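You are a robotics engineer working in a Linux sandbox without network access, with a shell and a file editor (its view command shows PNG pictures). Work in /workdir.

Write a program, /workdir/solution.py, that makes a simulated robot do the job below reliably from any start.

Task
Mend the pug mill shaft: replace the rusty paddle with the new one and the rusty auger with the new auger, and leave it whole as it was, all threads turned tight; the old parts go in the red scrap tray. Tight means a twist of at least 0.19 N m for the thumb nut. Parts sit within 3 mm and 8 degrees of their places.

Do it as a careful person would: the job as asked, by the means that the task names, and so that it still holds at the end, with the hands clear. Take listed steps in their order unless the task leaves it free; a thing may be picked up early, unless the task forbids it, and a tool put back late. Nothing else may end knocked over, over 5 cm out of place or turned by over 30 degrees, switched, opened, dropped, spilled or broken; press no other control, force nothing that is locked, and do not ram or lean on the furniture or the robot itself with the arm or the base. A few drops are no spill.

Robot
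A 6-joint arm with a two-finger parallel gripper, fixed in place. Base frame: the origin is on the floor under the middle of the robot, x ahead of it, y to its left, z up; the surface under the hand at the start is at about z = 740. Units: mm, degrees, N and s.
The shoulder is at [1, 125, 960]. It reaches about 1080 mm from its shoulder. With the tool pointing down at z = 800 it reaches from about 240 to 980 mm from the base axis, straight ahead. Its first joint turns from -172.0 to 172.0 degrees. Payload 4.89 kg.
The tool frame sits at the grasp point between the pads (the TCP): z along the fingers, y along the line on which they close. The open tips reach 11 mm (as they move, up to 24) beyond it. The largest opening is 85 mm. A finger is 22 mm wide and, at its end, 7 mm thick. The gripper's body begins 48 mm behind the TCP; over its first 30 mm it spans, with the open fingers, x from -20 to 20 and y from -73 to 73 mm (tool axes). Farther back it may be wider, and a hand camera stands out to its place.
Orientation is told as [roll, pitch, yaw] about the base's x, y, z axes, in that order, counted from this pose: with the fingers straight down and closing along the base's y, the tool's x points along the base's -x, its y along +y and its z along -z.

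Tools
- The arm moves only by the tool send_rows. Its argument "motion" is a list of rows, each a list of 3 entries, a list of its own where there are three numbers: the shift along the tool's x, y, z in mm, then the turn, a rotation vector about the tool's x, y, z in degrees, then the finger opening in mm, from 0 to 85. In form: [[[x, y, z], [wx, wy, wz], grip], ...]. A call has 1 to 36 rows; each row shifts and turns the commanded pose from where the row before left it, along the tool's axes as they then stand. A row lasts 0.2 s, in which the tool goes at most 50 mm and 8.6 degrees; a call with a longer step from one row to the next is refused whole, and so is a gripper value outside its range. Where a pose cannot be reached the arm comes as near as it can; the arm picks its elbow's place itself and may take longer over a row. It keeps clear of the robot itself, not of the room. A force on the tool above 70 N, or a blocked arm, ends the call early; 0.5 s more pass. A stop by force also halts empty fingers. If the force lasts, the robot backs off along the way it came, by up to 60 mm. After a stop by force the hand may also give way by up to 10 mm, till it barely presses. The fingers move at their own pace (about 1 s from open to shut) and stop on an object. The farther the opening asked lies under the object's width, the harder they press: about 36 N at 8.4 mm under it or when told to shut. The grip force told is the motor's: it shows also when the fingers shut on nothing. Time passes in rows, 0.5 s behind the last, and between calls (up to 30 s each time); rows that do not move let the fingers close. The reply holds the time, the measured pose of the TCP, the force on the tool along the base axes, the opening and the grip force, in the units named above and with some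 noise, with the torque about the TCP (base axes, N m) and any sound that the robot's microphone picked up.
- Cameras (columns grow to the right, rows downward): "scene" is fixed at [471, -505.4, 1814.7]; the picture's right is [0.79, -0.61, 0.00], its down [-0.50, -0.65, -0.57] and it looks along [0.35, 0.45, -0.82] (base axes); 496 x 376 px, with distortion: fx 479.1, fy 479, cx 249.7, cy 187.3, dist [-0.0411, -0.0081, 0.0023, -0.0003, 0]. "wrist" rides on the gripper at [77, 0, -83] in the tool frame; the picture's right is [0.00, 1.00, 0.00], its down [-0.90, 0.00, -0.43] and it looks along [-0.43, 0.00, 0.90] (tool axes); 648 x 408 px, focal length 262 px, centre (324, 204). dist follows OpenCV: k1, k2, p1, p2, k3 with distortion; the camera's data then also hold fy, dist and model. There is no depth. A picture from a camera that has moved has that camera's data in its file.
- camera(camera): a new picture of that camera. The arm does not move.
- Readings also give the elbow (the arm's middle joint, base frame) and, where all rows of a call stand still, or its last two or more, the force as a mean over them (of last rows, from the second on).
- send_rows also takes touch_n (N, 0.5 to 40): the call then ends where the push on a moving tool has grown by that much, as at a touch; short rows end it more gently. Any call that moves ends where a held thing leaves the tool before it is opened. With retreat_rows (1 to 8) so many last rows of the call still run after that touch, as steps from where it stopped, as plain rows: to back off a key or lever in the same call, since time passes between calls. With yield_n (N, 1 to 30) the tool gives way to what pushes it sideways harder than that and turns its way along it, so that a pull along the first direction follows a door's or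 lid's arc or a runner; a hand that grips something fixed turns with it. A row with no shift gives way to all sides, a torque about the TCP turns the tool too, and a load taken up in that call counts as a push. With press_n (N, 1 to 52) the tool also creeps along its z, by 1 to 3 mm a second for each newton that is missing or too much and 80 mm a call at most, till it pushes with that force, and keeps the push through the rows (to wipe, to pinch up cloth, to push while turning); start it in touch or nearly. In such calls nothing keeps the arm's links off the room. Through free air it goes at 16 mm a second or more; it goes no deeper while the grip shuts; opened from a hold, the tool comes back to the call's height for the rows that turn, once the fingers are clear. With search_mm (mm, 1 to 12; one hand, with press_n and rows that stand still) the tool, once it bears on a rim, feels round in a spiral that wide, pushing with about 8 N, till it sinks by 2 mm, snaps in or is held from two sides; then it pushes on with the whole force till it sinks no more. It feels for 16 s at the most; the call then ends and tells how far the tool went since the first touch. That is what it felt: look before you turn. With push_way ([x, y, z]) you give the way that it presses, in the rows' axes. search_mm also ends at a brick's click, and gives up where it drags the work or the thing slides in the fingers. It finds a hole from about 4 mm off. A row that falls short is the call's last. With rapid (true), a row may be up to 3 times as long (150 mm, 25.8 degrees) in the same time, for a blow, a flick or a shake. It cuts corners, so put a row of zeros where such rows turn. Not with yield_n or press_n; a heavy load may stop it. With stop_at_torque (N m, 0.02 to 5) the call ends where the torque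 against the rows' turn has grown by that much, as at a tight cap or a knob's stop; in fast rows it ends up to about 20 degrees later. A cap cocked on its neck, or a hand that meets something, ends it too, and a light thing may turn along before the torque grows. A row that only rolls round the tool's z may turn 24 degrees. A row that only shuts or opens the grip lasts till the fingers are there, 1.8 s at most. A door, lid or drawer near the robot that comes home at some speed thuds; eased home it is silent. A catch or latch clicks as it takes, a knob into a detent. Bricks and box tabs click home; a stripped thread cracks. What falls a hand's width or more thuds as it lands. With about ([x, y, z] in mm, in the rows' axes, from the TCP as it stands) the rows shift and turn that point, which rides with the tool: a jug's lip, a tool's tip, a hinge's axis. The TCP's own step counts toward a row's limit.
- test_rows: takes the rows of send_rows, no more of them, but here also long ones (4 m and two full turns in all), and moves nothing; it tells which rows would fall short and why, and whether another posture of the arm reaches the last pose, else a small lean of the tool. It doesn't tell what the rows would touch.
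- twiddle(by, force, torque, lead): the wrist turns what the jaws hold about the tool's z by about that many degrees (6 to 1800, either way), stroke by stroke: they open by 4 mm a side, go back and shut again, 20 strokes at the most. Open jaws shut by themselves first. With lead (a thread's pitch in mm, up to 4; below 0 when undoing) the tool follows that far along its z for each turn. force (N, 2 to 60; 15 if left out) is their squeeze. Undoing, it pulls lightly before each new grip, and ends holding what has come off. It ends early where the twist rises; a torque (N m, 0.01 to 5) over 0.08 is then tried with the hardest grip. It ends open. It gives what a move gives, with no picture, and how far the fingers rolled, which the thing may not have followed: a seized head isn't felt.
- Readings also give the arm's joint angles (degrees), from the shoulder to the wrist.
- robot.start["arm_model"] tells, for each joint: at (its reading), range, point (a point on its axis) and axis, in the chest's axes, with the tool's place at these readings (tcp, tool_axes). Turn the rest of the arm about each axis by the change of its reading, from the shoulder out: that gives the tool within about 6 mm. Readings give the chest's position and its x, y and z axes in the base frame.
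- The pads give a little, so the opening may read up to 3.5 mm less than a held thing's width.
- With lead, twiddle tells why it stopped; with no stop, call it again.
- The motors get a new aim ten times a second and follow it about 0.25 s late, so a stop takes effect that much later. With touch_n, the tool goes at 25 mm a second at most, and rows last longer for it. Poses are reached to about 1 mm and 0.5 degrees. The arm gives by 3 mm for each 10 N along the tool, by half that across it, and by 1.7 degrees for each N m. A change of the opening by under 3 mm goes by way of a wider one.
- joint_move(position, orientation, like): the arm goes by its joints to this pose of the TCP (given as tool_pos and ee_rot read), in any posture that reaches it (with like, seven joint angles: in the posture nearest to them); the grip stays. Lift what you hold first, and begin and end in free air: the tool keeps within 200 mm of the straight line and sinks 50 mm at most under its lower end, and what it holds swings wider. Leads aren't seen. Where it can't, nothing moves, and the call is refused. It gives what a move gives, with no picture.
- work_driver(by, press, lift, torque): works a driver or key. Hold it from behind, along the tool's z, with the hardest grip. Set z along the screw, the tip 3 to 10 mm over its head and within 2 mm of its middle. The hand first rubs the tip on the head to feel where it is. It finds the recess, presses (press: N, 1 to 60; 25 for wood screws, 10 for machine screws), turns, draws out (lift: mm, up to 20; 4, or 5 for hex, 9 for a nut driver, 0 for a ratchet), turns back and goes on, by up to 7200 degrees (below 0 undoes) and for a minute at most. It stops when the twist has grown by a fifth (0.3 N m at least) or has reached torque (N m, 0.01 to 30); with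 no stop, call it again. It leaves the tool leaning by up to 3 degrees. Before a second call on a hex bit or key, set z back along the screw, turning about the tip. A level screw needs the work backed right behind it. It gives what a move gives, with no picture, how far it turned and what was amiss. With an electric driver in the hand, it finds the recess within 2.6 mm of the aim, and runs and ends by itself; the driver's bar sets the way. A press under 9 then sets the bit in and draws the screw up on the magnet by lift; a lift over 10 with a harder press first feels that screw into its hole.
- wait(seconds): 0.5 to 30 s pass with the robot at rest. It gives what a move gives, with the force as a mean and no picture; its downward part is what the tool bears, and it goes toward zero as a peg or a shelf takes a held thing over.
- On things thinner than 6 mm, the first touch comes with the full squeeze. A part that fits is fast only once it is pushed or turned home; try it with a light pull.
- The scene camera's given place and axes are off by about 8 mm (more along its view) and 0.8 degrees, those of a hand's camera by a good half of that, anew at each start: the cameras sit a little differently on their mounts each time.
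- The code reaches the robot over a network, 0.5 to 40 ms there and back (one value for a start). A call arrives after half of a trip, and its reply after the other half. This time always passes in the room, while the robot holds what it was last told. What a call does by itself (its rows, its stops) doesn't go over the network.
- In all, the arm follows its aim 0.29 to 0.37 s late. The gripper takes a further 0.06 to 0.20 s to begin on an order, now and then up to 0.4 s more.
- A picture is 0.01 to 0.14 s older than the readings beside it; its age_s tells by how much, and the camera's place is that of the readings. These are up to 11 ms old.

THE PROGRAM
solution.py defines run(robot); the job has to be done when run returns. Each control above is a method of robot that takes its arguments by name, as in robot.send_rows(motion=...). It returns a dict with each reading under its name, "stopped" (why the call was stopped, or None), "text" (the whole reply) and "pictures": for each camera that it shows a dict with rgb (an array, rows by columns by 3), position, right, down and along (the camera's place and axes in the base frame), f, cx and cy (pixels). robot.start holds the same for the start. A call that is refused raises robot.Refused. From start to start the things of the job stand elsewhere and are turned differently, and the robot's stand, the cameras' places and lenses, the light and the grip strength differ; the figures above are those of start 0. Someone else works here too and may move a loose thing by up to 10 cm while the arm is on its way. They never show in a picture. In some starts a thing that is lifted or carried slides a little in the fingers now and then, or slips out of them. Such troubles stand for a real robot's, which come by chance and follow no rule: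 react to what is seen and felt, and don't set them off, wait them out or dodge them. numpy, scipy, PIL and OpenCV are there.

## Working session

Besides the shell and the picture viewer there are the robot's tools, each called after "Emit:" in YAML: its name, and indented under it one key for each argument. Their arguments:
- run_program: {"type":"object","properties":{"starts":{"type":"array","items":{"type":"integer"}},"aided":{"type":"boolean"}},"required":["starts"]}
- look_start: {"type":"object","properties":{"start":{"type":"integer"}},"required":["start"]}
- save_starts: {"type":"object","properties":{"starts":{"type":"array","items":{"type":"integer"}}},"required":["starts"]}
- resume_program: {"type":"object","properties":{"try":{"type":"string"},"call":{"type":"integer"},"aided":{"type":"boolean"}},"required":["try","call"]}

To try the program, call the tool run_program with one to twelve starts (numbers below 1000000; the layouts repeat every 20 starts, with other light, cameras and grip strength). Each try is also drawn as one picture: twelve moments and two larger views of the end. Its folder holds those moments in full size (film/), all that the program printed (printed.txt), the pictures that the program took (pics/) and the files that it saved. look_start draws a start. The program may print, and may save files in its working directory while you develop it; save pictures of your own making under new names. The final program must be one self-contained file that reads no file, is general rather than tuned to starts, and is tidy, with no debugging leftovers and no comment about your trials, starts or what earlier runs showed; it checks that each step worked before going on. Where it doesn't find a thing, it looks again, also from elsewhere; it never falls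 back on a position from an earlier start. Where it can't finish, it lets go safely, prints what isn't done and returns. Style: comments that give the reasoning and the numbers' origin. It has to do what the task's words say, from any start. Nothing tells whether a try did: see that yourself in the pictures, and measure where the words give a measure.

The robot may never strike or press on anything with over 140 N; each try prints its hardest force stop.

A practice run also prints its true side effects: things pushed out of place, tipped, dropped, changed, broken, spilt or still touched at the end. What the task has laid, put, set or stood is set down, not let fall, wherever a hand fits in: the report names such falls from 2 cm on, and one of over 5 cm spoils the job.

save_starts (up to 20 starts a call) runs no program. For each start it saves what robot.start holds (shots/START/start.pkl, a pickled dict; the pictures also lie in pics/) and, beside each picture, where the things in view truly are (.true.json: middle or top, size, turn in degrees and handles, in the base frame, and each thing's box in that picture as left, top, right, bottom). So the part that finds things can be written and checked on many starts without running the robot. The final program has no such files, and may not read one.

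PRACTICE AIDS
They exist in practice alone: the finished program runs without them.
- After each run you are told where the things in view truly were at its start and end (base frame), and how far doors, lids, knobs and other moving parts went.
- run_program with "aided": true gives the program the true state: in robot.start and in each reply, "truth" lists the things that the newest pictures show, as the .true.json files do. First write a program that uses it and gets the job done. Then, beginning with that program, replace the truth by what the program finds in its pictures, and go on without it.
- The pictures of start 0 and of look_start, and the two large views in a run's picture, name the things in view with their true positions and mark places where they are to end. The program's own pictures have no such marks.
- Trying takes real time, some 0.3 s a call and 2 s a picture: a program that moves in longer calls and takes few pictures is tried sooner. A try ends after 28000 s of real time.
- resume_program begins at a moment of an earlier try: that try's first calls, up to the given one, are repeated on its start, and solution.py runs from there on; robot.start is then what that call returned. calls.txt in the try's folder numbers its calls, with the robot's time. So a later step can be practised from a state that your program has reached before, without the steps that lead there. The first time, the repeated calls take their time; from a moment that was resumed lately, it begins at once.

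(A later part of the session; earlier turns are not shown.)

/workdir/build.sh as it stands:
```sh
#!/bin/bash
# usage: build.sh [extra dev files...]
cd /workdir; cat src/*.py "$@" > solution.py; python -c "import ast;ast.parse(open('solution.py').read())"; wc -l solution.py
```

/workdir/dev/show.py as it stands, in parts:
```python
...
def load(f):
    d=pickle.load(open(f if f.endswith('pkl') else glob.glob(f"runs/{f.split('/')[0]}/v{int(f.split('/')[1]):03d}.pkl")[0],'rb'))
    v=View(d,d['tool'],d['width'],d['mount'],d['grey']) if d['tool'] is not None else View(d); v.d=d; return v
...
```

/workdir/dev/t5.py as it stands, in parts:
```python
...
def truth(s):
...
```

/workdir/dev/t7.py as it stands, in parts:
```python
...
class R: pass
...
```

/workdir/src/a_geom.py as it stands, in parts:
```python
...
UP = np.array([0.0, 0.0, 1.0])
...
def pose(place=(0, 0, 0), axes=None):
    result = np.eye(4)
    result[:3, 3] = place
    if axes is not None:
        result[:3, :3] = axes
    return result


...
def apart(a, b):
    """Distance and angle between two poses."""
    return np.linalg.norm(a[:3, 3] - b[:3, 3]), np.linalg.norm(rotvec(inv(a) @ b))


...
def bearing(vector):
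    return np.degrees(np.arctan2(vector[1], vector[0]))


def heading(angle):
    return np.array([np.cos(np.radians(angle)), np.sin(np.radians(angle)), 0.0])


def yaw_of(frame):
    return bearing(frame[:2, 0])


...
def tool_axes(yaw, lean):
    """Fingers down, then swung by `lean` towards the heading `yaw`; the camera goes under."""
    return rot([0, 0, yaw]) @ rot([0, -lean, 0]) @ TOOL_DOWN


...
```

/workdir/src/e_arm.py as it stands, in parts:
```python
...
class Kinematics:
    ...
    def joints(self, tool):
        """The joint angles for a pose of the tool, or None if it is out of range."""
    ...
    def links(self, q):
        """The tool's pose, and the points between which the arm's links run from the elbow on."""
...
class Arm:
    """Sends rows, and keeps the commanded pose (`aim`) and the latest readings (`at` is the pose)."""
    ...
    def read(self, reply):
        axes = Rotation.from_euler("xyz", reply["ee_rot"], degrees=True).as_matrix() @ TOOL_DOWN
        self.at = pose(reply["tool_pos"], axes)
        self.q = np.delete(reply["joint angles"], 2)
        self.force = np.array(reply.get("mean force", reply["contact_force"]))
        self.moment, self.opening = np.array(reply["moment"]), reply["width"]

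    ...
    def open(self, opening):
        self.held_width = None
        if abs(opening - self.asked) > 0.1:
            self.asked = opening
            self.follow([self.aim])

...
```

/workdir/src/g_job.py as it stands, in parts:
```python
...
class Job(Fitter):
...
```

Emit:
run_program:
  starts: [45,47,48,49,50,51,52,53,55,56]
  aided: true

```text
start 45: the program ran to its end; ended at 1308 s after 605 calls; force stops 0; side effects: pug worn auger was dropped, not set down; pug worn paddle was dropped, not set down; pug paddle2 was dropped, not set down; picture: runs/016_start45/film.png
truly, at the start (base frame, mm): paddle middle [601.0, -530.0, 794.0], turned -135.0 degrees; paddle middle [601.0, -530.0, 822.0], turned -45.0 degrees; paddle middle [394.0, -430.0, 754.0], turned -27.0 degrees; paddle middle [601.0, -530.0, 878.0], turned -45.0 degrees; auger middle [503.0, -711.0, 767.0], turned 128.0 degrees; thumb nut middle [601.0, -530.0, 955.0], turned -135.0 degrees; rusty paddle middle [601.0, -530.0, 850.0], turned -135.0 degrees; rusty auger middle [601.0, -530.0, 919.0], turned -135.0 degrees; red scrap tray top [820.0, -311.0, 744.0], turned -135.0 degrees
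truly, at the end (base frame, mm): paddle middle [601.0, -530.0, 794.0], turned -135.0 degrees; paddle middle [601.0, -530.0, 822.0], turned -45.0 degrees; paddle middle [602.0, -530.0, 850.0], turned 45.0 degrees; paddle middle [601.0, -530.0, 878.0], turned -45.0 degrees; auger middle [601.0, -530.0, 919.0], turned -135.0 degrees; thumb nut middle [601.0, -530.0, 955.0], turned 178.0 degrees; rusty paddle middle [786.0, -346.0, 758.0], turned -60.0 degrees; rusty auger middle [868.0, -312.0, 771.0], turned -15.0 degrees; red scrap tray top [821.0, -311.0, 744.0], turned -135.0 degrees
Setback: the thumb nut slipped out of the fingers.
Setback: the thumb nut slipped out of the fingers.
### DEV DROP rusty auger at [857.7, -315.2, 917.7] call 113
Setback: the rusty auger slipped out of the fingers.
### DEV DROP rusty paddle at [594.1, -535.9, 1008.1] call 193
Setback: the rusty paddle slipped out of the fingers.
### DEV DROP rusty paddle at [594.4, -536.2, 973.4] call 212
Setback: the rusty paddle slipped out of the fingers.
Setback: the rusty paddle slipped out of the fingers.
### DEV DROP rusty paddle at [674.9, -407.3, 1027.2] call 252
Setback: the rusty paddle slipped out of the fingers.
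Setback: the rusty paddle slipped out of the fingers.
### DEV DROP new paddle at [555.7, -520.6, 1019.3] call 357
Setback: the new paddle slipped out of the fingers.
Setback: the new paddle slipped out of the fingers.
Setback: the fingers didn't get the new auger.
The shaft is mended, and the old parts are in the scrap tray.
end t 1308.1 calls 605 pics 85 cpu 226

start 47: the program ran to its end; ended at 725 s after 367 calls; force stops 0; side effects: none; picture: runs/016_start47/film.png
truly, at the start (base frame, mm): paddle middle [700.0, -50.0, 794.0], turned -90.0 degrees; paddle middle [700.0, -50.0, 822.0], turned 0.0 degrees; paddle middle [944.0, 12.0, 754.0], turned 88.0 degrees; paddle middle [700.0, -50.0, 878.0], turned 0.0 degrees; auger middle [796.0, -338.0, 767.0], turned -134.0 degrees; thumb nut middle [700.0, -50.0, 955.0], turned -90.0 degrees; rusty paddle middle [700.0, -50.0, 850.0], turned -90.0 degrees; rusty auger middle [700.0, -50.0, 919.0], turned -90.0 degrees; red scrap tray top [700.0, 260.0, 744.0], turned -90.0 degrees
truly, at the end (base frame, mm): paddle middle [700.0, -51.0, 794.0], turned -90.0 degrees; paddle middle [700.0, -51.0, 822.0], turned 0.0 degrees; paddle middle [700.0, -50.0, 850.0], turned 90.0 degrees; paddle middle [700.0, -50.0, 878.0], turned 0.0 degrees; auger middle [700.0, -50.0, 919.0], turned -90.0 degrees; thumb nut middle [700.0, -50.0, 955.0], turned -82.0 degrees; rusty paddle middle [686.0, 212.0, 758.0], turned 166.0 degrees; rusty auger middle [729.0, 296.0, 771.0], turned 30.0 degrees; red scrap tray top [696.0, 262.0, 744.0], turned -90.0 degrees
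### DEV DROP rusty auger at [680.3, 99.5, 1063.4] call 73
Setback: the rusty auger slipped out of the fingers.
### DEV DROP good paddle at [692.1, -49.8, 989.8] call 109
Setback: the good paddle slipped out of the fingers.
Setback: the new paddle has moved.
Setback: the thumb nut slipped out of the fingers.
The shaft is mended, and the old parts are in the scrap tray.
end t 725.0 calls 367 pics 50 cpu 84

start 48: the program ran to its end; ended at 893 s after 433 calls; force stops 0; side effects: none; picture: runs/016_start48/film.png
truly, at the start (base frame, mm): paddle middle [247.0, -813.0, 794.0], turned -135.0 degrees; paddle middle [247.0, -813.0, 822.0], turned -45.0 degrees; paddle middle [66.0, -860.0, 754.0], turned -106.0 degrees; paddle middle [247.0, -813.0, 878.0], turned -45.0 degrees; auger middle [404.0, -893.0, 767.0], turned -127.0 degrees; thumb nut middle [247.0, -813.0, 955.0], turned -135.0 degrees; rusty paddle middle [247.0, -813.0, 850.0], turned -135.0 degrees; rusty auger middle [247.0, -813.0, 919.0], turned -135.0 degrees; red scrap tray top [467.0, -594.0, 744.0], turned -135.0 degrees
truly, at the end (base frame, mm): paddle middle [247.0, -813.0, 794.0], turned -135.0 degrees; paddle middle [247.0, -813.0, 822.0], turned -45.0 degrees; paddle middle [248.0, -813.0, 850.0], turned -136.0 degrees; paddle middle [248.0, -813.0, 878.0], turned -45.0 degrees; auger middle [247.0, -813.0, 919.0], turned -135.0 degrees; thumb nut middle [247.0, -813.0, 955.0], turned -134.0 degrees; rusty paddle middle [497.0, -547.0, 758.0], turned -31.0 degrees; rusty auger middle [470.0, -636.0, 771.0], turned -45.0 degrees; red scrap tray top [469.0, -591.0, 744.0], turned -135.0 degrees
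### DEV DROP thumb nut at [210.5, -584.5, 816.5] call 59
Setback: the thumb nut slipped out of the fingers.
### DEV DROP rusty auger at [418.0, -685.2, 1013.5] call 83
Setback: the rusty auger slipped out of the fingers.
### DEV DROP rusty auger at [515.8, -589.8, 821.3] call 129
Setback: the rusty auger slipped out of the fingers.
### DEV DROP rusty auger at [472.3, -634.9, 904.8] call 177
Setback: the rusty auger slipped out of the fingers.
### DEV DROP new paddle at [68.8, -852.9, 813.4] call 238
Setback: the new paddle slipped out of the fingers.
The shaft is mended, and the old parts are in the scrap tray.
end t 892.6 calls 433 pics 60 cpu 158

start 49: the program ran to its end; ended at 0 s after 0 calls; force stops 0; side effects: none; picture: runs/016_start49/film.png
truly, at the start (base frame, mm): paddle middle [601.0, -530.0, 794.0], turned -135.0 degrees; paddle middle [601.0, -530.0, 822.0], turned -45.0 degrees; paddle middle [276.0, -679.0, 754.0], turned -76.0 degrees; paddle middle [601.0, -530.0, 878.0], turned -45.0 degrees; auger middle [472.0, -770.0, 767.0], turned -89.0 degrees; thumb nut middle [601.0, -530.0, 955.0], turned -135.0 degrees; rusty paddle middle [601.0, -530.0, 850.0], turned -135.0 degrees; rusty auger middle [601.0, -530.0, 919.0], turned -135.0 degrees; red scrap tray top [820.0, -311.0, 744.0], turned -135.0 degrees
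truly, at the end (base frame, mm): paddle middle [601.0, -530.0, 794.0], turned -135.0 degrees; paddle middle [601.0, -530.0, 822.0], turned -45.0 degrees; paddle middle [276.0, -679.0, 754.0], turned -76.0 degrees; paddle middle [601.0, -530.0, 878.0], turned -45.0 degrees; auger middle [472.0, -770.0, 767.0], turned -89.0 degrees; thumb nut middle [601.0, -530.0, 955.0], turned -135.0 degrees; rusty paddle middle [601.0, -530.0, 850.0], turned -135.0 degrees; rusty auger middle [601.0, -530.0, 919.0], turned -135.0 degrees; red scrap tray top [820.0, -311.0, 744.0], turned -135.0 degrees
Setback: there is no free way for the arm.
Setback: there is no free way for the arm.
Setback: there is no free way for the arm.
Setback: there is no free way for the arm.
Setback: there is no free way for the arm.
Giving up: there is no free way for the arm.
Not done: the rusty paddle isn't in the scrap tray; the rusty auger isn't in the scrap tray; the new paddle isn't at its place on the shaft; the new auger isn't at its place on the shaft; the thumb nut hasn't been tightened; the last check isn't passed.
end t 0 calls 0 pics 0 cpu 5

start 50: the program ran to its end; ended at 947 s after 338 calls; force stops 0; side effects: none; picture: runs/016_start50/film.png
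truly, at the start (base frame, mm): paddle middle [601.0, -460.0, 794.0], turned -135.0 degrees; paddle middle [601.0, -460.0, 822.0], turned -45.0 degrees; paddle middle [352.0, -512.0, 754.0], turned 89.0 degrees; paddle middle [601.0, -460.0, 878.0], turned -45.0 degrees; auger middle [562.0, -674.0, 767.0], turned -57.0 degrees; thumb nut middle [601.0, -460.0, 955.0], turned -135.0 degrees; rusty paddle middle [601.0, -460.0, 850.0], turned -135.0 degrees; rusty auger middle [601.0, -460.0, 919.0], turned -135.0 degrees; red scrap tray top [820.0, -240.0, 744.0], turned -135.0 degrees
truly, at the end (base frame, mm): paddle middle [601.0, -459.0, 794.0], turned -135.0 degrees; paddle middle [601.0, -460.0, 822.0], turned -44.0 degrees; paddle middle [352.0, -512.0, 754.0], turned 89.0 degrees; paddle middle [554.0, -426.0, 764.0], turned -107.0 degrees; auger middle [562.0, -674.0, 767.0], turned -57.0 degrees; thumb nut middle [540.0, -131.0, 748.0], turned 67.0 degrees; rusty paddle middle [601.0, -460.0, 850.0], turned -135.0 degrees; rusty auger middle [817.0, -284.0, 771.0], turned 165.0 degrees; red scrap tray top [820.0, -240.0, 744.0], turned -135.0 degrees
### DEV DROP thumb nut at [597.7, -341.0, 981.4] call 60
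Setback: the thumb nut slipped out of the fingers.
### DEV DROP good paddle at [529.8, -492.2, 1010.1] call 102
Setback: the good paddle slipped out of the fingers.
Setback: there is no place to look from.
Setback: there is no place to look from.
### DEV DROP good paddle at [490.2, -344.4, 1032.5] call 176
Setback: the good paddle slipped out of the fingers.
Setback: the good paddle isn't to be seen.
Setback: there is no place to look from.
Setback: there is no place to look from.
Setback: there is no place to look from.
Giving up: there is no place to look from.
Not done: the rusty paddle isn't in the scrap tray; the new paddle isn't at its place on the shaft; the good paddle isn't at its place on the shaft; the new auger isn't at its place on the shaft; the thumb nut isn't at its place on the shaft; the thumb nut hasn't been tightened; the last check isn't passed.
end t 946.6 calls 338 pics 92 cpu 408

start 51: the program ran to its end; ended at 943 s after 458 calls; force stops 0; side effects: pug nut was dropped, not set down; pug auger was dropped, not set down; pug paddle3 was dropped, not set down; picture: runs/016_start51/film.png
truly, at the start (base frame, mm): paddle middle [350.0, -700.0, 794.0], turned -180.0 degrees; paddle middle [350.0, -700.0, 822.0], turned -90.0 degrees; paddle middle [170.0, -525.0, 754.0], turned -162.0 degrees; paddle middle [350.0, -700.0, 878.0], turned -90.0 degrees; auger middle [35.0, -800.0, 767.0], turned 35.0 degrees; thumb nut middle [350.0, -700.0, 955.0], turned -180.0 degrees; rusty paddle middle [350.0, -700.0, 850.0], turned -180.0 degrees; rusty auger middle [350.0, -700.0, 919.0], turned -180.0 degrees; red scrap tray top [660.0, -700.0, 744.0], turned -180.0 degrees
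truly, at the end (base frame, mm): paddle middle [350.0, -700.0, 794.0], turned -180.0 degrees; paddle middle [350.0, -700.0, 822.0], turned -90.0 degrees; paddle middle [350.0, -700.0, 850.0], turned -3.0 degrees; paddle middle [351.0, -700.0, 878.0], turned -90.0 degrees; auger middle [351.0, -700.0, 919.0], turned 0.0 degrees; thumb nut middle [350.0, -700.0, 955.0], turned -126.0 degrees; rusty paddle middle [705.0, -696.0, 758.0], turned 105.0 degrees; rusty auger middle [626.0, -732.0, 771.0], turned 120.0 degrees; red scrap tray top [660.0, -700.0, 744.0], turned -180.0 degrees
### DEV DROP thumb nut at [355.7, -663.2, 1006.0] call 57
Setback: the thumb nut slipped out of the fingers.
### DEV DROP good paddle at [399.9, -412.7, 865.2] call 104
Setback: the good paddle slipped out of the fingers.
### DEV DROP new auger at [351.2, -696.2, 1037.3] call 222
Setback: the new auger slipped out of the fingers.
### DEV DROP new auger at [404.9, -554.9, 1044.1] call 278
Setback: the new auger slipped out of the fingers.
### DEV DROP new auger at [350.0, -698.6, 972.6] call 308
Setback: the new auger slipped out of the fingers.
The shaft is mended, and the old parts are in the scrap tray.
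end t 943.3 calls 458 pics 66 cpu 126

start 52: the program ran to its end; ended at 772 s after 395 calls; force stops 0; side effects: none; picture: runs/016_start52/film.png
truly, at the start (base frame, mm): paddle middle [742.0, 248.0, 794.0], turned -45.0 degrees; paddle middle [742.0, 248.0, 822.0], turned 45.0 degrees; paddle middle [702.0, 56.0, 754.0], turned -24.0 degrees; paddle middle [742.0, 248.0, 878.0], turned 45.0 degrees; auger middle [928.0, 215.0, 767.0], turned -35.0 degrees; thumb nut middle [742.0, 248.0, 955.0], turned -45.0 degrees; rusty paddle middle [742.0, 248.0, 850.0], turned -45.0 degrees; rusty auger middle [742.0, 248.0, 919.0], turned -45.0 degrees; red scrap tray top [523.0, 467.0, 744.0], turned -45.0 degrees
truly, at the end (base frame, mm): paddle middle [742.0, 248.0, 794.0], turned -45.0 degrees; paddle middle [742.0, 248.0, 822.0], turned 45.0 degrees; paddle middle [743.0, 248.0, 850.0], turned -45.0 degrees; paddle middle [743.0, 248.0, 878.0], turned 45.0 degrees; auger middle [742.0, 248.0, 919.0], turned -46.0 degrees; thumb nut middle [742.0, 248.0, 955.0], turned -5.0 degrees; rusty paddle middle [560.0, 432.0, 758.0], turned -150.0 degrees; rusty auger middle [525.0, 511.0, 771.0], turned -136.0 degrees; red scrap tray top [523.0, 467.0, 744.0], turned -45.0 degrees
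Setback: the thumb nut slipped out of the fingers.
### DEV DROP rusty auger at [742.4, 247.7, 1007.2] call 75
Setback: the rusty auger slipped out of the fingers.
### DEV DROP rusty auger at [742.8, 248.5, 992.7] call 94
Setback: the rusty auger slipped out of the fingers.
### DEV DROP rusty auger at [742.9, 247.6, 1018.8] call 111
Setback: the rusty auger slipped out of the fingers.
### DEV DROP rusty auger at [524.7, 510.0, 870.1] call 136
Setback: the rusty auger slipped out of the fingers.
### DEV DROP rusty paddle at [737.6, 252.7, 924.8] call 178
Setback: the rusty paddle slipped out of the fingers.
The shaft is mended, and the old parts are in the scrap tray.
end t 772.1 calls 395 pics 49 cpu 99

start 53: the program ran to its end; ended at 816 s after 402 calls; force stops 0; side effects: none; picture: runs/016_start53/film.png
truly, at the start (base frame, mm): paddle middle [650.0, 400.0, 794.0], turned -90.0 degrees; paddle middle [650.0, 400.0, 822.0], turned 0.0 degrees; paddle middle [608.0, 183.0, 754.0], turned -22.0 degrees; paddle middle [650.0, 400.0, 878.0], turned 0.0 degrees; auger middle [777.0, 243.0, 767.0], turned -85.0 degrees; thumb nut middle [650.0, 400.0, 955.0], turned -90.0 degrees; rusty paddle middle [650.0, 400.0, 850.0], turned -90.0 degrees; rusty auger middle [650.0, 400.0, 919.0], turned -90.0 degrees; red scrap tray top [650.0, 710.0, 744.0], turned -90.0 degrees
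truly, at the end (base frame, mm): paddle middle [650.0, 400.0, 794.0], turned -90.0 degrees; paddle middle [650.0, 400.0, 822.0], turned 0.0 degrees; paddle middle [650.0, 399.0, 850.0], turned 90.0 degrees; paddle middle [650.0, 400.0, 878.0], turned 0.0 degrees; auger middle [650.0, 399.0, 919.0], turned -90.0 degrees; thumb nut middle [650.0, 400.0, 955.0], turned -124.0 degrees; rusty paddle middle [646.0, 658.0, 758.0], turned 164.0 degrees; rusty auger middle [682.0, 740.0, 771.0], turned -120.0 degrees; red scrap tray top [650.0, 710.0, 744.0], turned -90.0 degrees
### DEV DROP good paddle at [296.6, 474.5, 866.3] call 95
Setback: the good paddle slipped out of the fingers.
### DEV DROP rusty paddle at [648.5, 391.8, 928.0] call 115
Setback: the rusty paddle slipped out of the fingers.
### DEV DROP new paddle at [631.3, 210.9, 825.1] call 161
Setback: the new paddle slipped out of the fingers.
### DEV DROP new paddle at [651.0, 391.9, 984.6] call 216
Setback: the new paddle slipped out of the fingers.
Setback: the new auger slipped out of the fingers.
### DEV DROP new auger at [649.6, 398.9, 1002.8] call 307
Setback: the new auger slipped out of the fingers.
The shaft is mended, and the old parts are in the scrap tray.
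end t 815.9 calls 402 pics 54 cpu 115

start 55: the program ran to its end; ended at 633 s after 326 calls; force stops 0; side effects: none; picture: runs/016_start55/film.png
truly, at the start (base frame, mm): paddle middle [813.0, 318.0, 794.0], turned -45.0 degrees; paddle middle [813.0, 318.0, 822.0], turned 45.0 degrees; paddle middle [872.0, 19.0, 754.0], turned -42.0 degrees; paddle middle [813.0, 318.0, 878.0], turned 45.0 degrees; auger middle [759.0, 123.0, 767.0], turned -175.0 degrees; thumb nut middle [813.0, 318.0, 955.0], turned -45.0 degrees; rusty paddle middle [813.0, 318.0, 850.0], turned -45.0 degrees; rusty auger middle [813.0, 318.0, 919.0], turned -45.0 degrees; red scrap tray top [594.0, 537.0, 744.0], turned -45.0 degrees
truly, at the end (base frame, mm): paddle middle [813.0, 318.0, 794.0], turned -45.0 degrees; paddle middle [813.0, 318.0, 822.0], turned 45.0 degrees; paddle middle [813.0, 318.0, 850.0], turned -45.0 degrees; paddle middle [813.0, 318.0, 878.0], turned 44.0 degrees; auger middle [814.0, 318.0, 919.0], turned 135.0 degrees; thumb nut middle [813.0, 318.0, 955.0], turned -35.0 degrees; rusty paddle middle [622.0, 495.0, 758.0], turned 30.0 degrees; rusty auger middle [595.0, 579.0, 771.0], turned 45.0 degrees; red scrap tray top [594.0, 537.0, 744.0], turned -45.0 degrees
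The shaft is mended, and the old parts are in the scrap tray.
end t 633.1 calls 326 pics 39 cpu 38

start 56: the program ran to its end; ended at 665 s after 340 calls; force stops 0; side effects: none; picture: runs/016_start56/film.png
truly, at the start (base frame, mm): paddle middle [495.0, 636.0, 794.0], turned -45.0 degrees; paddle middle [495.0, 636.0, 822.0], turned 45.0 degrees; paddle middle [355.0, 481.0, 754.0], turned 158.0 degrees; paddle middle [495.0, 636.0, 878.0], turned 45.0 degrees; auger middle [560.0, 330.0, 767.0], turned -23.0 degrees; thumb nut middle [495.0, 636.0, 955.0], turned -45.0 degrees; rusty paddle middle [495.0, 636.0, 850.0], turned -45.0 degrees; rusty auger middle [495.0, 636.0, 919.0], turned -45.0 degrees; red scrap tray top [276.0, 856.0, 744.0], turned -45.0 degrees
truly, at the end (base frame, mm): paddle middle [495.0, 636.0, 794.0], turned -45.0 degrees; paddle middle [495.0, 636.0, 822.0], turned 45.0 degrees; paddle middle [495.0, 637.0, 850.0], turned -45.0 degrees; paddle middle [495.0, 636.0, 878.0], turned 45.0 degrees; auger middle [495.0, 637.0, 919.0], turned 135.0 degrees; thumb nut middle [495.0, 636.0, 955.0], turned 66.0 degrees; rusty paddle middle [241.0, 890.0, 758.0], turned -120.0 degrees; rusty auger middle [321.0, 852.0, 771.0], turned -105.0 degrees; red scrap tray top [276.0, 856.0, 744.0], turned -45.0 degrees
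### DEV DROP thumb nut at [291.1, 610.1, 978.6] call 58
Setback: the thumb nut slipped out of the fingers.
### DEV DROP good paddle at [488.0, 630.9, 1003.2] call 96
Setback: the good paddle slipped out of the fingers.
### DEV DROP good paddle at [488.9, 630.1, 988.5] call 117
Setback: the good paddle slipped out of the fingers.
The shaft is mended, and the old parts are in the scrap tray.
end t 665.3 calls 340 pics 42 cpu 46
```

Emit:
save_starts:
  starts: [49]

```text
shots/49: start.pkl, pics/000_scene.true.json, pics/000_wrist.true.json
```

```bash
cd /workdir && ./build.sh && cat dev/lib.py && cat > /tmp/x.py <<'E'
exec(open('/workdir/dev/t7.py').read().split("\nif __name")[0])
import glob
for s in [49]+list(range(20)):
    d=pickle.load(open(f'shots/{s}/start.pkl','rb')); r=R(); r.start=d
    j=Job(r); print(s,d['tool_pos'],d['joint angles'],j.arm.kinematics.joints(j.arm.at) is not None,d['chest position'])
E
python /tmp/x.py
```

```text
1972 solution.py
import pickle,json,glob,sys,time
for f in sorted(glob.glob('/workdir/src/*.py')): exec(compile(open(f).read(),f,'exec'))
np.set_printoptions(precision=2,suppress=True,linewidth=200)
def draw(v,B,sc=1.5,others=()):
    im=v.rgb[...,::-1].copy(); B=list(B)
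    im=cv2.resize(im,None,fx=sc,fy=sc,interpolation=cv2.INTER_CUBIC).clip(0,255).astype(np.uint8)
    for k,(m,T) in enumerate(B):
        for x,y in v.project(apply(T,v.edge_points(m,T,B[:k]+B[k+1:]+list(others),4)[0])): cv2.circle(im,(int(((x+.5)*sc-.5)*16),int(((y+.5)*sc-.5)*16)),10,(0,255,0),-1,cv2.LINE_AA,4)
    return im
49 [66.8, -465.9, 1118.7] [-105.8, -6.2, 0.0, 99.4, 93.4, 90.1, -105.8] False [-0.1, 0.1, 959.9]
0 [361.8, 290.4, 1244.0] [25.2, -10.8, 0.0, 84.8, 73.9, 90.0, 25.2] True [-0.0, -0.2, 960.0]
1 [217.1, 479.8, 1155.0] [56.5, -0.7, 0.0, 88.9, 88.2, 90.0, 56.5] True [-0.1, -0.3, 960.0]
2 [449.6, 86.9, 1178.4] [-7.0, -15.4, 0.0, 98.0, 82.6, 90.0, -7.0] True [0.0, 0.1, 959.8]
3 [223.0, 418.7, 1219.3] [51.4, -7.4, 0.0, 85.7, 78.2, 90.0, 51.4] True [0.0, 0.1, 960.0]
4 [459.9, -190.0, 1240.1] [-42.9, -7.7, 0.0, 82.8, 75.1, 90.0, -42.9] True [0.3, -0.1, 960.0]
5 [435.1, 23.0, 1248.4] [-17.3, -16.6, 0.0, 88.3, 71.8, 90.0, -17.4] True [0.0, -0.0, 960.0]
6 [472.4, 43.4, 1232.8] [-12.9, -11.8, 0.0, 87.2, 75.4, 90.0, -12.9] True [0.1, -0.1, 960.0]
7 [555.3, -185.7, 1192.6] [-35.2, 3.1, 0.0, 79.6, 82.7, 90.0, -35.2] True [-0.0, 0.2, 960.0]
8 [-186.5, -753.2, 1151.0] [-117.9, 48.9, 0.0, 18.0, 66.9, 90.0, -117.9] False [0.0, -0.1, 960.0]
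9 [393.5, -380.9, 1186.3] [-64.1, -0.2, 0.0, 83.8, 83.7, 90.0, -64.1] True [-0.1, 0.1, 959.9]
10 [468.2, -308.0, 1200.7] [-52.2, 0.8, 0.0, 80.7, 81.5, 90.0, -52.2] True [0.2, -0.0, 959.9]
11 [408.4, -286.6, 1164.1] [-56.7, -8.2, 0.0, 94.4, 86.3, 90.0, -56.8] True [0.2, -0.0, 960.0]
12 [243.6, 421.2, 1155.5] [49.5, -7.1, 0.0, 94.8, 87.7, 90.0, 49.5] True [0.1, -0.0, 959.9]
13 [148.8, 450.4, 1235.9] [61.9, -5.6, 0.0, 81.6, 76.0, 90.0, 61.9] True [-0.1, -0.1, 960.1]
14 [294.2, 360.7, 1165.0] [38.9, -11.1, 0.0, 96.7, 85.6, 90.0, 38.9] True [-0.1, -0.0, 960.1]
15 [507.9, -73.2, 1178.9] [-26.5, -7.6, 0.0, 91.8, 84.2, 90.0, -26.5] True [0.2, 0.1, 959.8]
16 [64.0, 469.8, 1240.9] [72.9, -3.9, 0.0, 79.3, 75.4, 90.0, 72.9] True [0.1, 0.0, 959.9]
17 [405.9, 372.9, 1155.1] [31.9, -0.1, 0.0, 88.4, 88.2, 90.0, 31.9] True [-0.0, -0.0, 960.1]
18 [326.6, 419.7, 1160.8] [41.9, -1.7, 0.0, 89.1, 87.4, 90.0, 41.9] True [0.0, 0.1, 960.2]
19 [486.7, -277.8, 1212.4] [-48.3, 0.7, 0.0, 79.0, 79.8, 90.0, -48.3] True [0.0, 0.1, 960.0]
```

Emit:
save_starts:
  starts: [1000,1001,1002,1003,1004,1005,1006,1007,1008,1009,1010,1011,1012,1013,1014,1015,1016,1017,1018,1019]

```text
shots/1000: start.pkl, pics/000_scene.true.json, pics/000_wrist.true.json
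shots/1001: start.pkl, pics/000_scene.true.json, pics/000_wrist.true.json
shots/1002: start.pkl, pics/000_scene.true.json, pics/000_wrist.true.json
shots/1003: start.pkl, pics/000_scene.true.json, pics/000_wrist.true.json
shots/1004: start.pkl, pics/000_scene.true.json, pics/000_wrist.true.json
shots/1005: start.pkl, pics/000_scene.true.json, pics/000_wrist.true.json
shots/1006: start.pkl, pics/000_scene.true.json, pics/000_wrist.true.json
shots/1007: start.pkl, pics/000_scene.true.json, pics/000_wrist.true.json
shots/1008: start.pkl, pics/000_scene.true.json, pics/000_wrist.true.json
shots/1009: start.pkl, pics/000_scene.true.json, pics/000_wrist.true.json
shots/1010: start.pkl, pics/000_scene.true.json, pics/000_wrist.true.json
shots/1011: start.pkl, pics/000_scene.true.json, pics/000_wrist.true.json
shots/1012: start.pkl, pics/000_scene.true.json, pics/000_wrist.true.json
shots/1013: start.pkl, pics/000_scene.true.json, pics/000_wrist.true.json
shots/1014: start.pkl, pics/000_scene.true.json, pics/000_wrist.true.json
shots/1015: start.pkl, pics/000_scene.true.json, pics/000_wrist.true.json
shots/1016: start.pkl, pics/000_scene.true.json, pics/000_wrist.true.json
shots/1017: start.pkl, pics/000_scene.true.json, pics/000_wrist.true.json
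shots/1018: start.pkl, pics/000_scene.true.json, pics/000_wrist.true.json
shots/1019: start.pkl, pics/000_scene.true.json, pics/000_wrist.true.json
```

Emit:
save_starts:
  starts: [1020,1021,1022,1023,1024,1025,1026,1027,1028,1029,1030,1031,1032,1033,1034,1035,1036,1037,1038,1039]

```text
shots/1020: start.pkl, pics/000_scene.true.json, pics/000_wrist.true.json
shots/1021: start.pkl, pics/000_scene.true.json, pics/000_wrist.true.json
shots/1022: start.pkl, pics/000_scene.true.json, pics/000_wrist.true.json
shots/1023: start.pkl, pics/000_scene.true.json, pics/000_wrist.true.json
shots/1024: start.pkl, pics/000_scene.true.json, pics/000_wrist.true.json
shots/1025: start.pkl, pics/000_scene.true.json, pics/000_wrist.true.json
shots/1026: start.pkl, pics/000_scene.true.json, pics/000_wrist.true.json
shots/1027: start.pkl, pics/000_scene.true.json, pics/000_wrist.true.json
shots/1028: start.pkl, pics/000_scene.true.json, pics/000_wrist.true.json
shots/1029: start.pkl, pics/000_scene.true.json, pics/000_wrist.true.json
shots/1030: start.pkl, pics/000_scene.true.json, pics/000_wrist.true.json
shots/1031: start.pkl, pics/000_scene.true.json, pics/000_wrist.true.json
shots/1032: start.pkl, pics/000_scene.true.json, pics/000_wrist.true.json
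shots/1033: start.pkl, pics/000_scene.true.json, pics/000_wrist.true.json
shots/1034: start.pkl, pics/000_scene.true.json, pics/000_wrist.true.json
shots/1035: start.pkl, pics/000_scene.true.json, pics/000_wrist.true.json
shots/1036: start.pkl, pics/000_scene.true.json, pics/000_wrist.true.json
shots/1037: start.pkl, pics/000_scene.true.json, pics/000_wrist.true.json
shots/1038: start.pkl, pics/000_scene.true.json, pics/000_wrist.true.json
shots/1039: start.pkl, pics/000_scene.true.json, pics/000_wrist.true.json
```

Emit:
save_starts:
  starts: [1040,1041,1042,1043,1044,1045,1046,1047,1048,1049,1050,1051,1052,1053,1054,1055,1056,1057,1058,1059]

```text
shots/1040: start.pkl, pics/000_scene.true.json, pics/000_wrist.true.json
shots/1041: start.pkl, pics/000_scene.true.json, pics/000_wrist.true.json
shots/1042: start.pkl, pics/000_scene.true.json, pics/000_wrist.true.json
shots/1043: start.pkl, pics/000_scene.true.json, pics/000_wrist.true.json
shots/1044: start.pkl, pics/000_scene.true.json, pics/000_wrist.true.json
shots/1045: start.pkl, pics/000_scene.true.json, pics/000_wrist.true.json
shots/1046: start.pkl, pics/000_scene.true.json, pics/000_wrist.true.json
shots/1047: start.pkl, pics/000_scene.true.json, pics/000_wrist.true.json
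shots/1048: start.pkl, pics/000_scene.true.json, pics/000_wrist.true.json
shots/1049: start.pkl, pics/000_scene.true.json, pics/000_wrist.true.json
shots/1050: start.pkl, pics/000_scene.true.json, pics/000_wrist.true.json
shots/1051: start.pkl, pics/000_scene.true.json, pics/000_wrist.true.json
shots/1052: start.pkl, pics/000_scene.true.json, pics/000_wrist.true.json
shots/1053: start.pkl, pics/000_scene.true.json, pics/000_wrist.true.json
shots/1054: start.pkl, pics/000_scene.true.json, pics/000_wrist.true.json
shots/1055: start.pkl, pics/000_scene.true.json, pics/000_wrist.true.json
shots/1056: start.pkl, pics/000_scene.true.json, pics/000_wrist.true.json
shots/1057: start.pkl, pics/000_scene.true.json, pics/000_wrist.true.json
shots/1058: start.pkl, pics/000_scene.true.json, pics/000_wrist.true.json
shots/1059: start.pkl, pics/000_scene.true.json, pics/000_wrist.true.json
```

Emit:
save_starts:
  starts: [1060,1061,1062,1063,1064,1065,1066,1067,1068,1069,1070,1071,1072,1073,1074,1075,1076,1077,1078,1079]

```text
shots/1060: start.pkl, pics/000_scene.true.json, pics/000_wrist.true.json
shots/1061: start.pkl, pics/000_scene.true.json, pics/000_wrist.true.json
shots/1062: start.pkl, pics/000_scene.true.json, pics/000_wrist.true.json
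shots/1063: start.pkl, pics/000_scene.true.json, pics/000_wrist.true.json
shots/1064: start.pkl, pics/000_scene.true.json, pics/000_wrist.true.json
shots/1065: start.pkl, pics/000_scene.true.json, pics/000_wrist.true.json
shots/1066: start.pkl, pics/000_scene.true.json, pics/000_wrist.true.json
shots/1067: start.pkl, pics/000_scene.true.json, pics/000_wrist.true.json
shots/1068: start.pkl, pics/000_scene.true.json, pics/000_wrist.true.json
shots/1069: start.pkl, pics/000_scene.true.json, pics/000_wrist.true.json
shots/1070: start.pkl, pics/000_scene.true.json, pics/000_wrist.true.json
shots/1071: start.pkl, pics/000_scene.true.json, pics/000_wrist.true.json
shots/1072: start.pkl, pics/000_scene.true.json, pics/000_wrist.true.json
shots/1073: start.pkl, pics/000_scene.true.json, pics/000_wrist.true.json
shots/1074: start.pkl, pics/000_scene.true.json, pics/000_wrist.true.json
shots/1075: start.pkl, pics/000_scene.true.json, pics/000_wrist.true.json
shots/1076: start.pkl, pics/000_scene.true.json, pics/000_wrist.true.json
shots/1077: start.pkl, pics/000_scene.true.json, pics/000_wrist.true.json
shots/1078: start.pkl, pics/000_scene.true.json, pics/000_wrist.true.json
shots/1079: start.pkl, pics/000_scene.true.json, pics/000_wrist.true.json
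```

Emit:
save_starts:
  starts: [1085,1088,1089,1090,1091,1105,1108,1109,1110,1111,1125,1128,1129,1130,1131,1081,1083,1094,1096,1097]

```text
shots/1085: start.pkl, pics/000_scene.true.json, pics/000_wrist.true.json
shots/1088: start.pkl, pics/000_scene.true.json, pics/000_wrist.true.json
shots/1089: start.pkl, pics/000_scene.true.json, pics/000_wrist.true.json
shots/1090: start.pkl, pics/000_scene.true.json, pics/000_wrist.true.json
shots/1091: start.pkl, pics/000_scene.true.json, pics/000_wrist.true.json
shots/1105: start.pkl, pics/000_scene.true.json, pics/000_wrist.true.json
shots/1108: start.pkl, pics/000_scene.true.json, pics/000_wrist.true.json
shots/1109: start.pkl, pics/000_scene.true.json, pics/000_wrist.true.json
shots/1110: start.pkl, pics/000_scene.true.json, pics/000_wrist.true.json
shots/1111: start.pkl, pics/000_scene.true.json, pics/000_wrist.true.json
shots/1125: start.pkl, pics/000_scene.true.json, pics/000_wrist.true.json
shots/1128: start.pkl, pics/000_scene.true.json, pics/000_wrist.true.json
shots/1129: start.pkl, pics/000_scene.true.json, pics/000_wrist.true.json
shots/1130: start.pkl, pics/000_scene.true.json, pics/000_wrist.true.json
shots/1131: start.pkl, pics/000_scene.true.json, pics/000_wrist.true.json
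shots/1081: start.pkl, pics/000_scene.true.json, pics/000_wrist.true.json
shots/1083: start.pkl, pics/000_scene.true.json, pics/000_wrist.true.json
shots/1094: start.pkl, pics/000_scene.true.json, pics/000_wrist.true.json
shots/1096: start.pkl, pics/000_scene.true.json, pics/000_wrist.true.json
shots/1097: start.pkl, pics/000_scene.true.json, pics/000_wrist.true.json
```

```bash
cd /workdir && cat > /tmp/x.py <<'E'
exec(open('/workdir/dev/t7.py').read().split("\nif __name")[0])
import os
S=sorted(int(x) for x in os.listdir('shots'))
A=[]
for s in S:
    d=pickle.load(open(f'shots/{s}/start.pkl','rb')); r=R(); r.start=d
    j=Job(r); q=j.arm.q; ok=j.arm.kinematics.joints(j.arm.at) is not None
    e=apart(j.arm.kinematics.links(q)[0],j.arm.at)
    A.append([*d['tool_pos'],*d['ee_rot'],*q,*e,d['width']])
    if not ok or abs(q[0])>80: print(s,d['tool_pos'],q,ok)
A=np.array(A); print(A.min(0)); print(A.max(0))
for l in (0,8,9):
  for s in S:
    if s%20==l:
        T=truth(s); print(s,{k:(v[:2,3].round().tolist(),round(yaw_of(v))) for k,v in T.items() if k!='leaflet'})
E
python /tmp/x.py
```

```text
8 [-186.5, -753.2, 1151.0] [-117.9   48.9   18.    66.9   90.  -117.9] False
49 [66.8, -465.9, 1118.7] [-105.8   -6.2   99.4   93.4   90.1 -105.8] False
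1003 [4.6, 474.1, 1221.2] [80.4 -3.5 81.8 78.4 90.  80.4] True
1008 [-118.7, -766.8, 1118.4] [-112.9   44.1   31.9   76.    90.  -112.9] True
1021 [-121.1, 458.5, 1150.1] [95.8 -2.4 91.3 88.9 90.  95.8] True
1022 [-77.6, 492.4, 1216.2] [90.4  1.1 78.1 79.3 90.  90.4] True
1031 [182.3, -399.4, 1246.8] [-91.7 -10.9  84.4  73.6  90.  -91.7] True
1043 [-79.9, 467.4, 1188.7] [90.7 -2.7 85.9 83.2 90.  90.7] True
1045 [127.3, -428.7, 1205.4] [-99.   -9.9  89.8  79.9  90.  -99. ] False
1048 [91.2, -465.1, 1197.7] [-102.9   -5.6   87.2   81.7   90.  -102.9] False
1051 [-170.0, -757.0, 1141.6] [-116.7   47.2   22.8   69.9   90.  -116.7] False
1057 [-62.6, 451.1, 1240.1] [88.5 -4.3 79.7 75.5 90.  88.5] True
1063 [-107.1, 462.2, 1241.9] [94.  -0.9 76.2 75.4 90.  94. ] True
1068 [99.2, -463.9, 1203.2] [-101.9   -5.6   86.5   80.9   90.  -101.9] False
1071 [173.3, -453.0, 1139.1] [-92.7  -6.1  96.3  90.3  90.  -92.7] True
1083 [-122.8, 458.1, 1231.9] [96.  -1.  77.8 76.9 90.  96. ] True
1088 [41.5, -456.2, 1222.3] [-109.4   -6.2   84.1   77.7   90.  -109.4] False
1089 [93.3, -552.8, 1153.5] [-100.5    6.1   82.    88.2   90.  -100.5] False
1090 [223.5, -379.3, 1162.5] [-85.6 -13.6  99.   85.4  90.  -85.6] True
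1091 [104.7, -550.7, 1240.5] [-99.4   7.7  67.3  75.   90.  -99.4] True
1108 [-255.8, -537.4, 1118.6] [-132.9   55.8    9.8  245.6  -90.    47.1] False
1109 [175.7, -440.9, 1193.7] [-92.4  -7.2  89.3  82.2  90.  -92.4] True
1111 [-112.0, -767.9, 1118.6] [-112.5   43.9   32.1   76.1   90.  -112.5] True
1125 [198.0, -423.7, 1182.2] [-89.5  -8.8  92.3  83.6  90.  -89.5] True
1128 [55.6, -483.2, 1204.1] [-106.6   -3.1   84.    80.9   90.  -106.6] False
1129 [131.4, -542.3, 1243.7] [-96.7   7.   67.6  74.6  90.  -96.7] True
1130 [154.1, -477.7, 1201.8] [-94.8  -2.6  83.9  81.3  90.  -94.8] True
[-255.8  -767.9  1118.4    -0.2    -0.1     0.   -132.9   -22.1     9.8    66.9   -90.   -117.9     0.11    0.     84.8 ]
[ 608.8   515.2  1248.4     0.2     0.1     0.1    96.     55.8   102.1   245.6    90.1    96.      1.23    0.14   85.5 ]
0 {'paddle': ([683.0, -99.0], 152), 'auger': ([915.0, -47.0], -73), 'stand': ([800.0, 100.0], -90), 'tray': ([800.0, 410.0], -90)}Traceback (most recent call last):
  File "/tmp/x.py", line 15, in <module>
    T=truth(s); print(s,{k:(v[:2,3].round().tolist(),round(yaw_of(v))) for k,v in T.items() if k!='leaflet'})
  File "<string>", line 14, in truth
KeyError: 1000
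```

```bash
cd /workdir && cat > dev/x2.py <<'E'

def run(robot):
    arm = Arm(robot); k = arm.kinematics
    print(arm.q, robot.start["arm_model"]["range"])
    b0 = bearing(arm.at[:3, 3])
    for b, r, z in ((np.clip(b0, -45, 45), 550, 1200), (np.clip(b0, -45, 45), 650, 1150), (0, 550, 1200), (-np.sign(b0) * 45, 550, 1200)):
        tool = pose(r * heading(b) + z * UP, tool_axes(b, 0)); q = k.joints(tool)
        try:
            o = robot.joint_move(position=tool[:3, 3].tolist(), orientation=[0, 0, float(b)], like=np.insert(q, 2, 0).tolist())
            print(b, r, z, q.round(), o["text"]); break
        except robot.Refused as e:
            print(b, r, z, q.round(), "REFUSED", e)
E
./build.sh dev/x2.py
```

```text
1984 solution.py
```

Emit:
run_program:
  starts: [1108,49]
  aided: true

```text
start 1108: the program ran to its end; ended at 5 s after 1 calls; force stops 0; side effects: none; picture: runs/023_start1108/film.png
truly, at the start (base frame, mm): paddle middle [247.0, -813.0, 794.0], turned -135.0 degrees; paddle middle [247.0, -813.0, 822.0], turned -45.0 degrees; paddle middle [66.0, -860.0, 754.0], turned -106.0 degrees; paddle middle [247.0, -813.0, 878.0], turned -45.0 degrees; auger middle [404.0, -893.0, 767.0], turned -127.0 degrees; thumb nut middle [247.0, -813.0, 955.0], turned -135.0 degrees; rusty paddle middle [247.0, -813.0, 850.0], turned -135.0 degrees; rusty auger middle [247.0, -813.0, 919.0], turned -135.0 degrees; red scrap tray top [467.0, -594.0, 744.0], turned -135.0 degrees
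truly, at the end (base frame, mm): paddle middle [247.0, -813.0, 794.0], turned -135.0 degrees; paddle middle [247.0, -813.0, 822.0], turned -45.0 degrees; paddle middle [66.0, -860.0, 754.0], turned -106.0 degrees; paddle middle [247.0, -813.0, 878.0], turned -45.0 degrees; auger middle [404.0, -893.0, 767.0], turned -127.0 degrees; thumb nut middle [247.0, -813.0, 955.0], turned -135.0 degrees; rusty paddle middle [247.0, -813.0, 850.0], turned -135.0 degrees; rusty auger middle [247.0, -813.0, 919.0], turned -135.0 degrees; red scrap tray top [467.0, -594.0, 744.0], turned -135.0 degrees
[-132.9   55.8    9.8  245.6  -90.    47.1] [[-170.0, 170.0], [-95.0, 112.0], [0.0, 0.0], [2.0, 164.0], [-66.0, 273.0], [-170.0, 170.0], [-175.0, 175.0]]
-45.0 550 1200 [-65.   0.  81.  82.  90. -20.] t: 5.4
tool_pos: [388.8, -388.9, 1199.8]
ee_rot: [-0.1, 0.0, -45.1]
contact_force: [-0.3, -0.2, 0.4]
moment: [-0.02, 0.02, -0.03]
width: 85.3
grasp_force: 0.1
joint angles: [-65.0, 0.5, 0.0, 81.2, 81.7, 90.1, -19.9]
elbow: [69.7, -0.5, 1388.2]
chest position: [0.1, -0.1, 960.1]
chest axes: [[1.0, 0.0, -0.0001], [0.0, 1.0, 0.0], [0.0001, 0.0, 1.0]]

start 49: the program ran to its end; ended at 3 s after 1 calls; force stops 0; side effects: none; picture: runs/023_start49/film.png
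truly, at the start (base frame, mm): paddle middle [601.0, -530.0, 794.0], turned -135.0 degrees; paddle middle [601.0, -530.0, 822.0], turned -45.0 degrees; paddle middle [276.0, -679.0, 754.0], turned -76.0 degrees; paddle middle [601.0, -530.0, 878.0], turned -45.0 degrees; auger middle [472.0, -770.0, 767.0], turned -89.0 degrees; thumb nut middle [601.0, -530.0, 955.0], turned -135.0 degrees; rusty paddle middle [601.0, -530.0, 850.0], turned -135.0 degrees; rusty auger middle [601.0, -530.0, 919.0], turned -135.0 degrees; red scrap tray top [820.0, -311.0, 744.0], turned -135.0 degrees
truly, at the end (base frame, mm): paddle middle [601.0, -530.0, 794.0], turned -135.0 degrees; paddle middle [601.0, -530.0, 822.0], turned -45.0 degrees; paddle middle [276.0, -679.0, 754.0], turned -76.0 degrees; paddle middle [601.0, -530.0, 878.0], turned -45.0 degrees; auger middle [472.0, -770.0, 767.0], turned -89.0 degrees; thumb nut middle [601.0, -530.0, 955.0], turned -135.0 degrees; rusty paddle middle [601.0, -530.0, 850.0], turned -135.0 degrees; rusty auger middle [601.0, -530.0, 919.0], turned -135.0 degrees; red scrap tray top [820.0, -311.0, 744.0], turned -135.0 degrees
[-105.8   -6.2   99.4   93.4   90.1 -105.8] [[-170.0, 170.0], [-95.0, 112.0], [0.0, 0.0], [2.0, 164.0], [-66.0, 273.0], [-170.0, 170.0], [-175.0, 175.0]]
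-45.0 550 1200 [-65.   1.  81.  82.  90. -20.] t: 2.6
tool_pos: [389.2, -388.3, 1199.7]
ee_rot: [-0.2, 0.0, -45.0]
contact_force: [-0.4, 1.2, 0.8]
moment: [-0.02, 0.0, 0.0]
width: 85.4
grasp_force: 0.1
joint angles: [-64.9, 0.4, 0.0, 81.2, 81.7, 90.1, -19.9]
elbow: [67.2, 0.8, 1383.8]
chest position: [-0.1, 0.2, 959.9]
chest axes: [[1.0, 0.0001, 0.0], [-0.0001, 1.0, -0.0001], [0.0, 0.0001, 1.0]]
```

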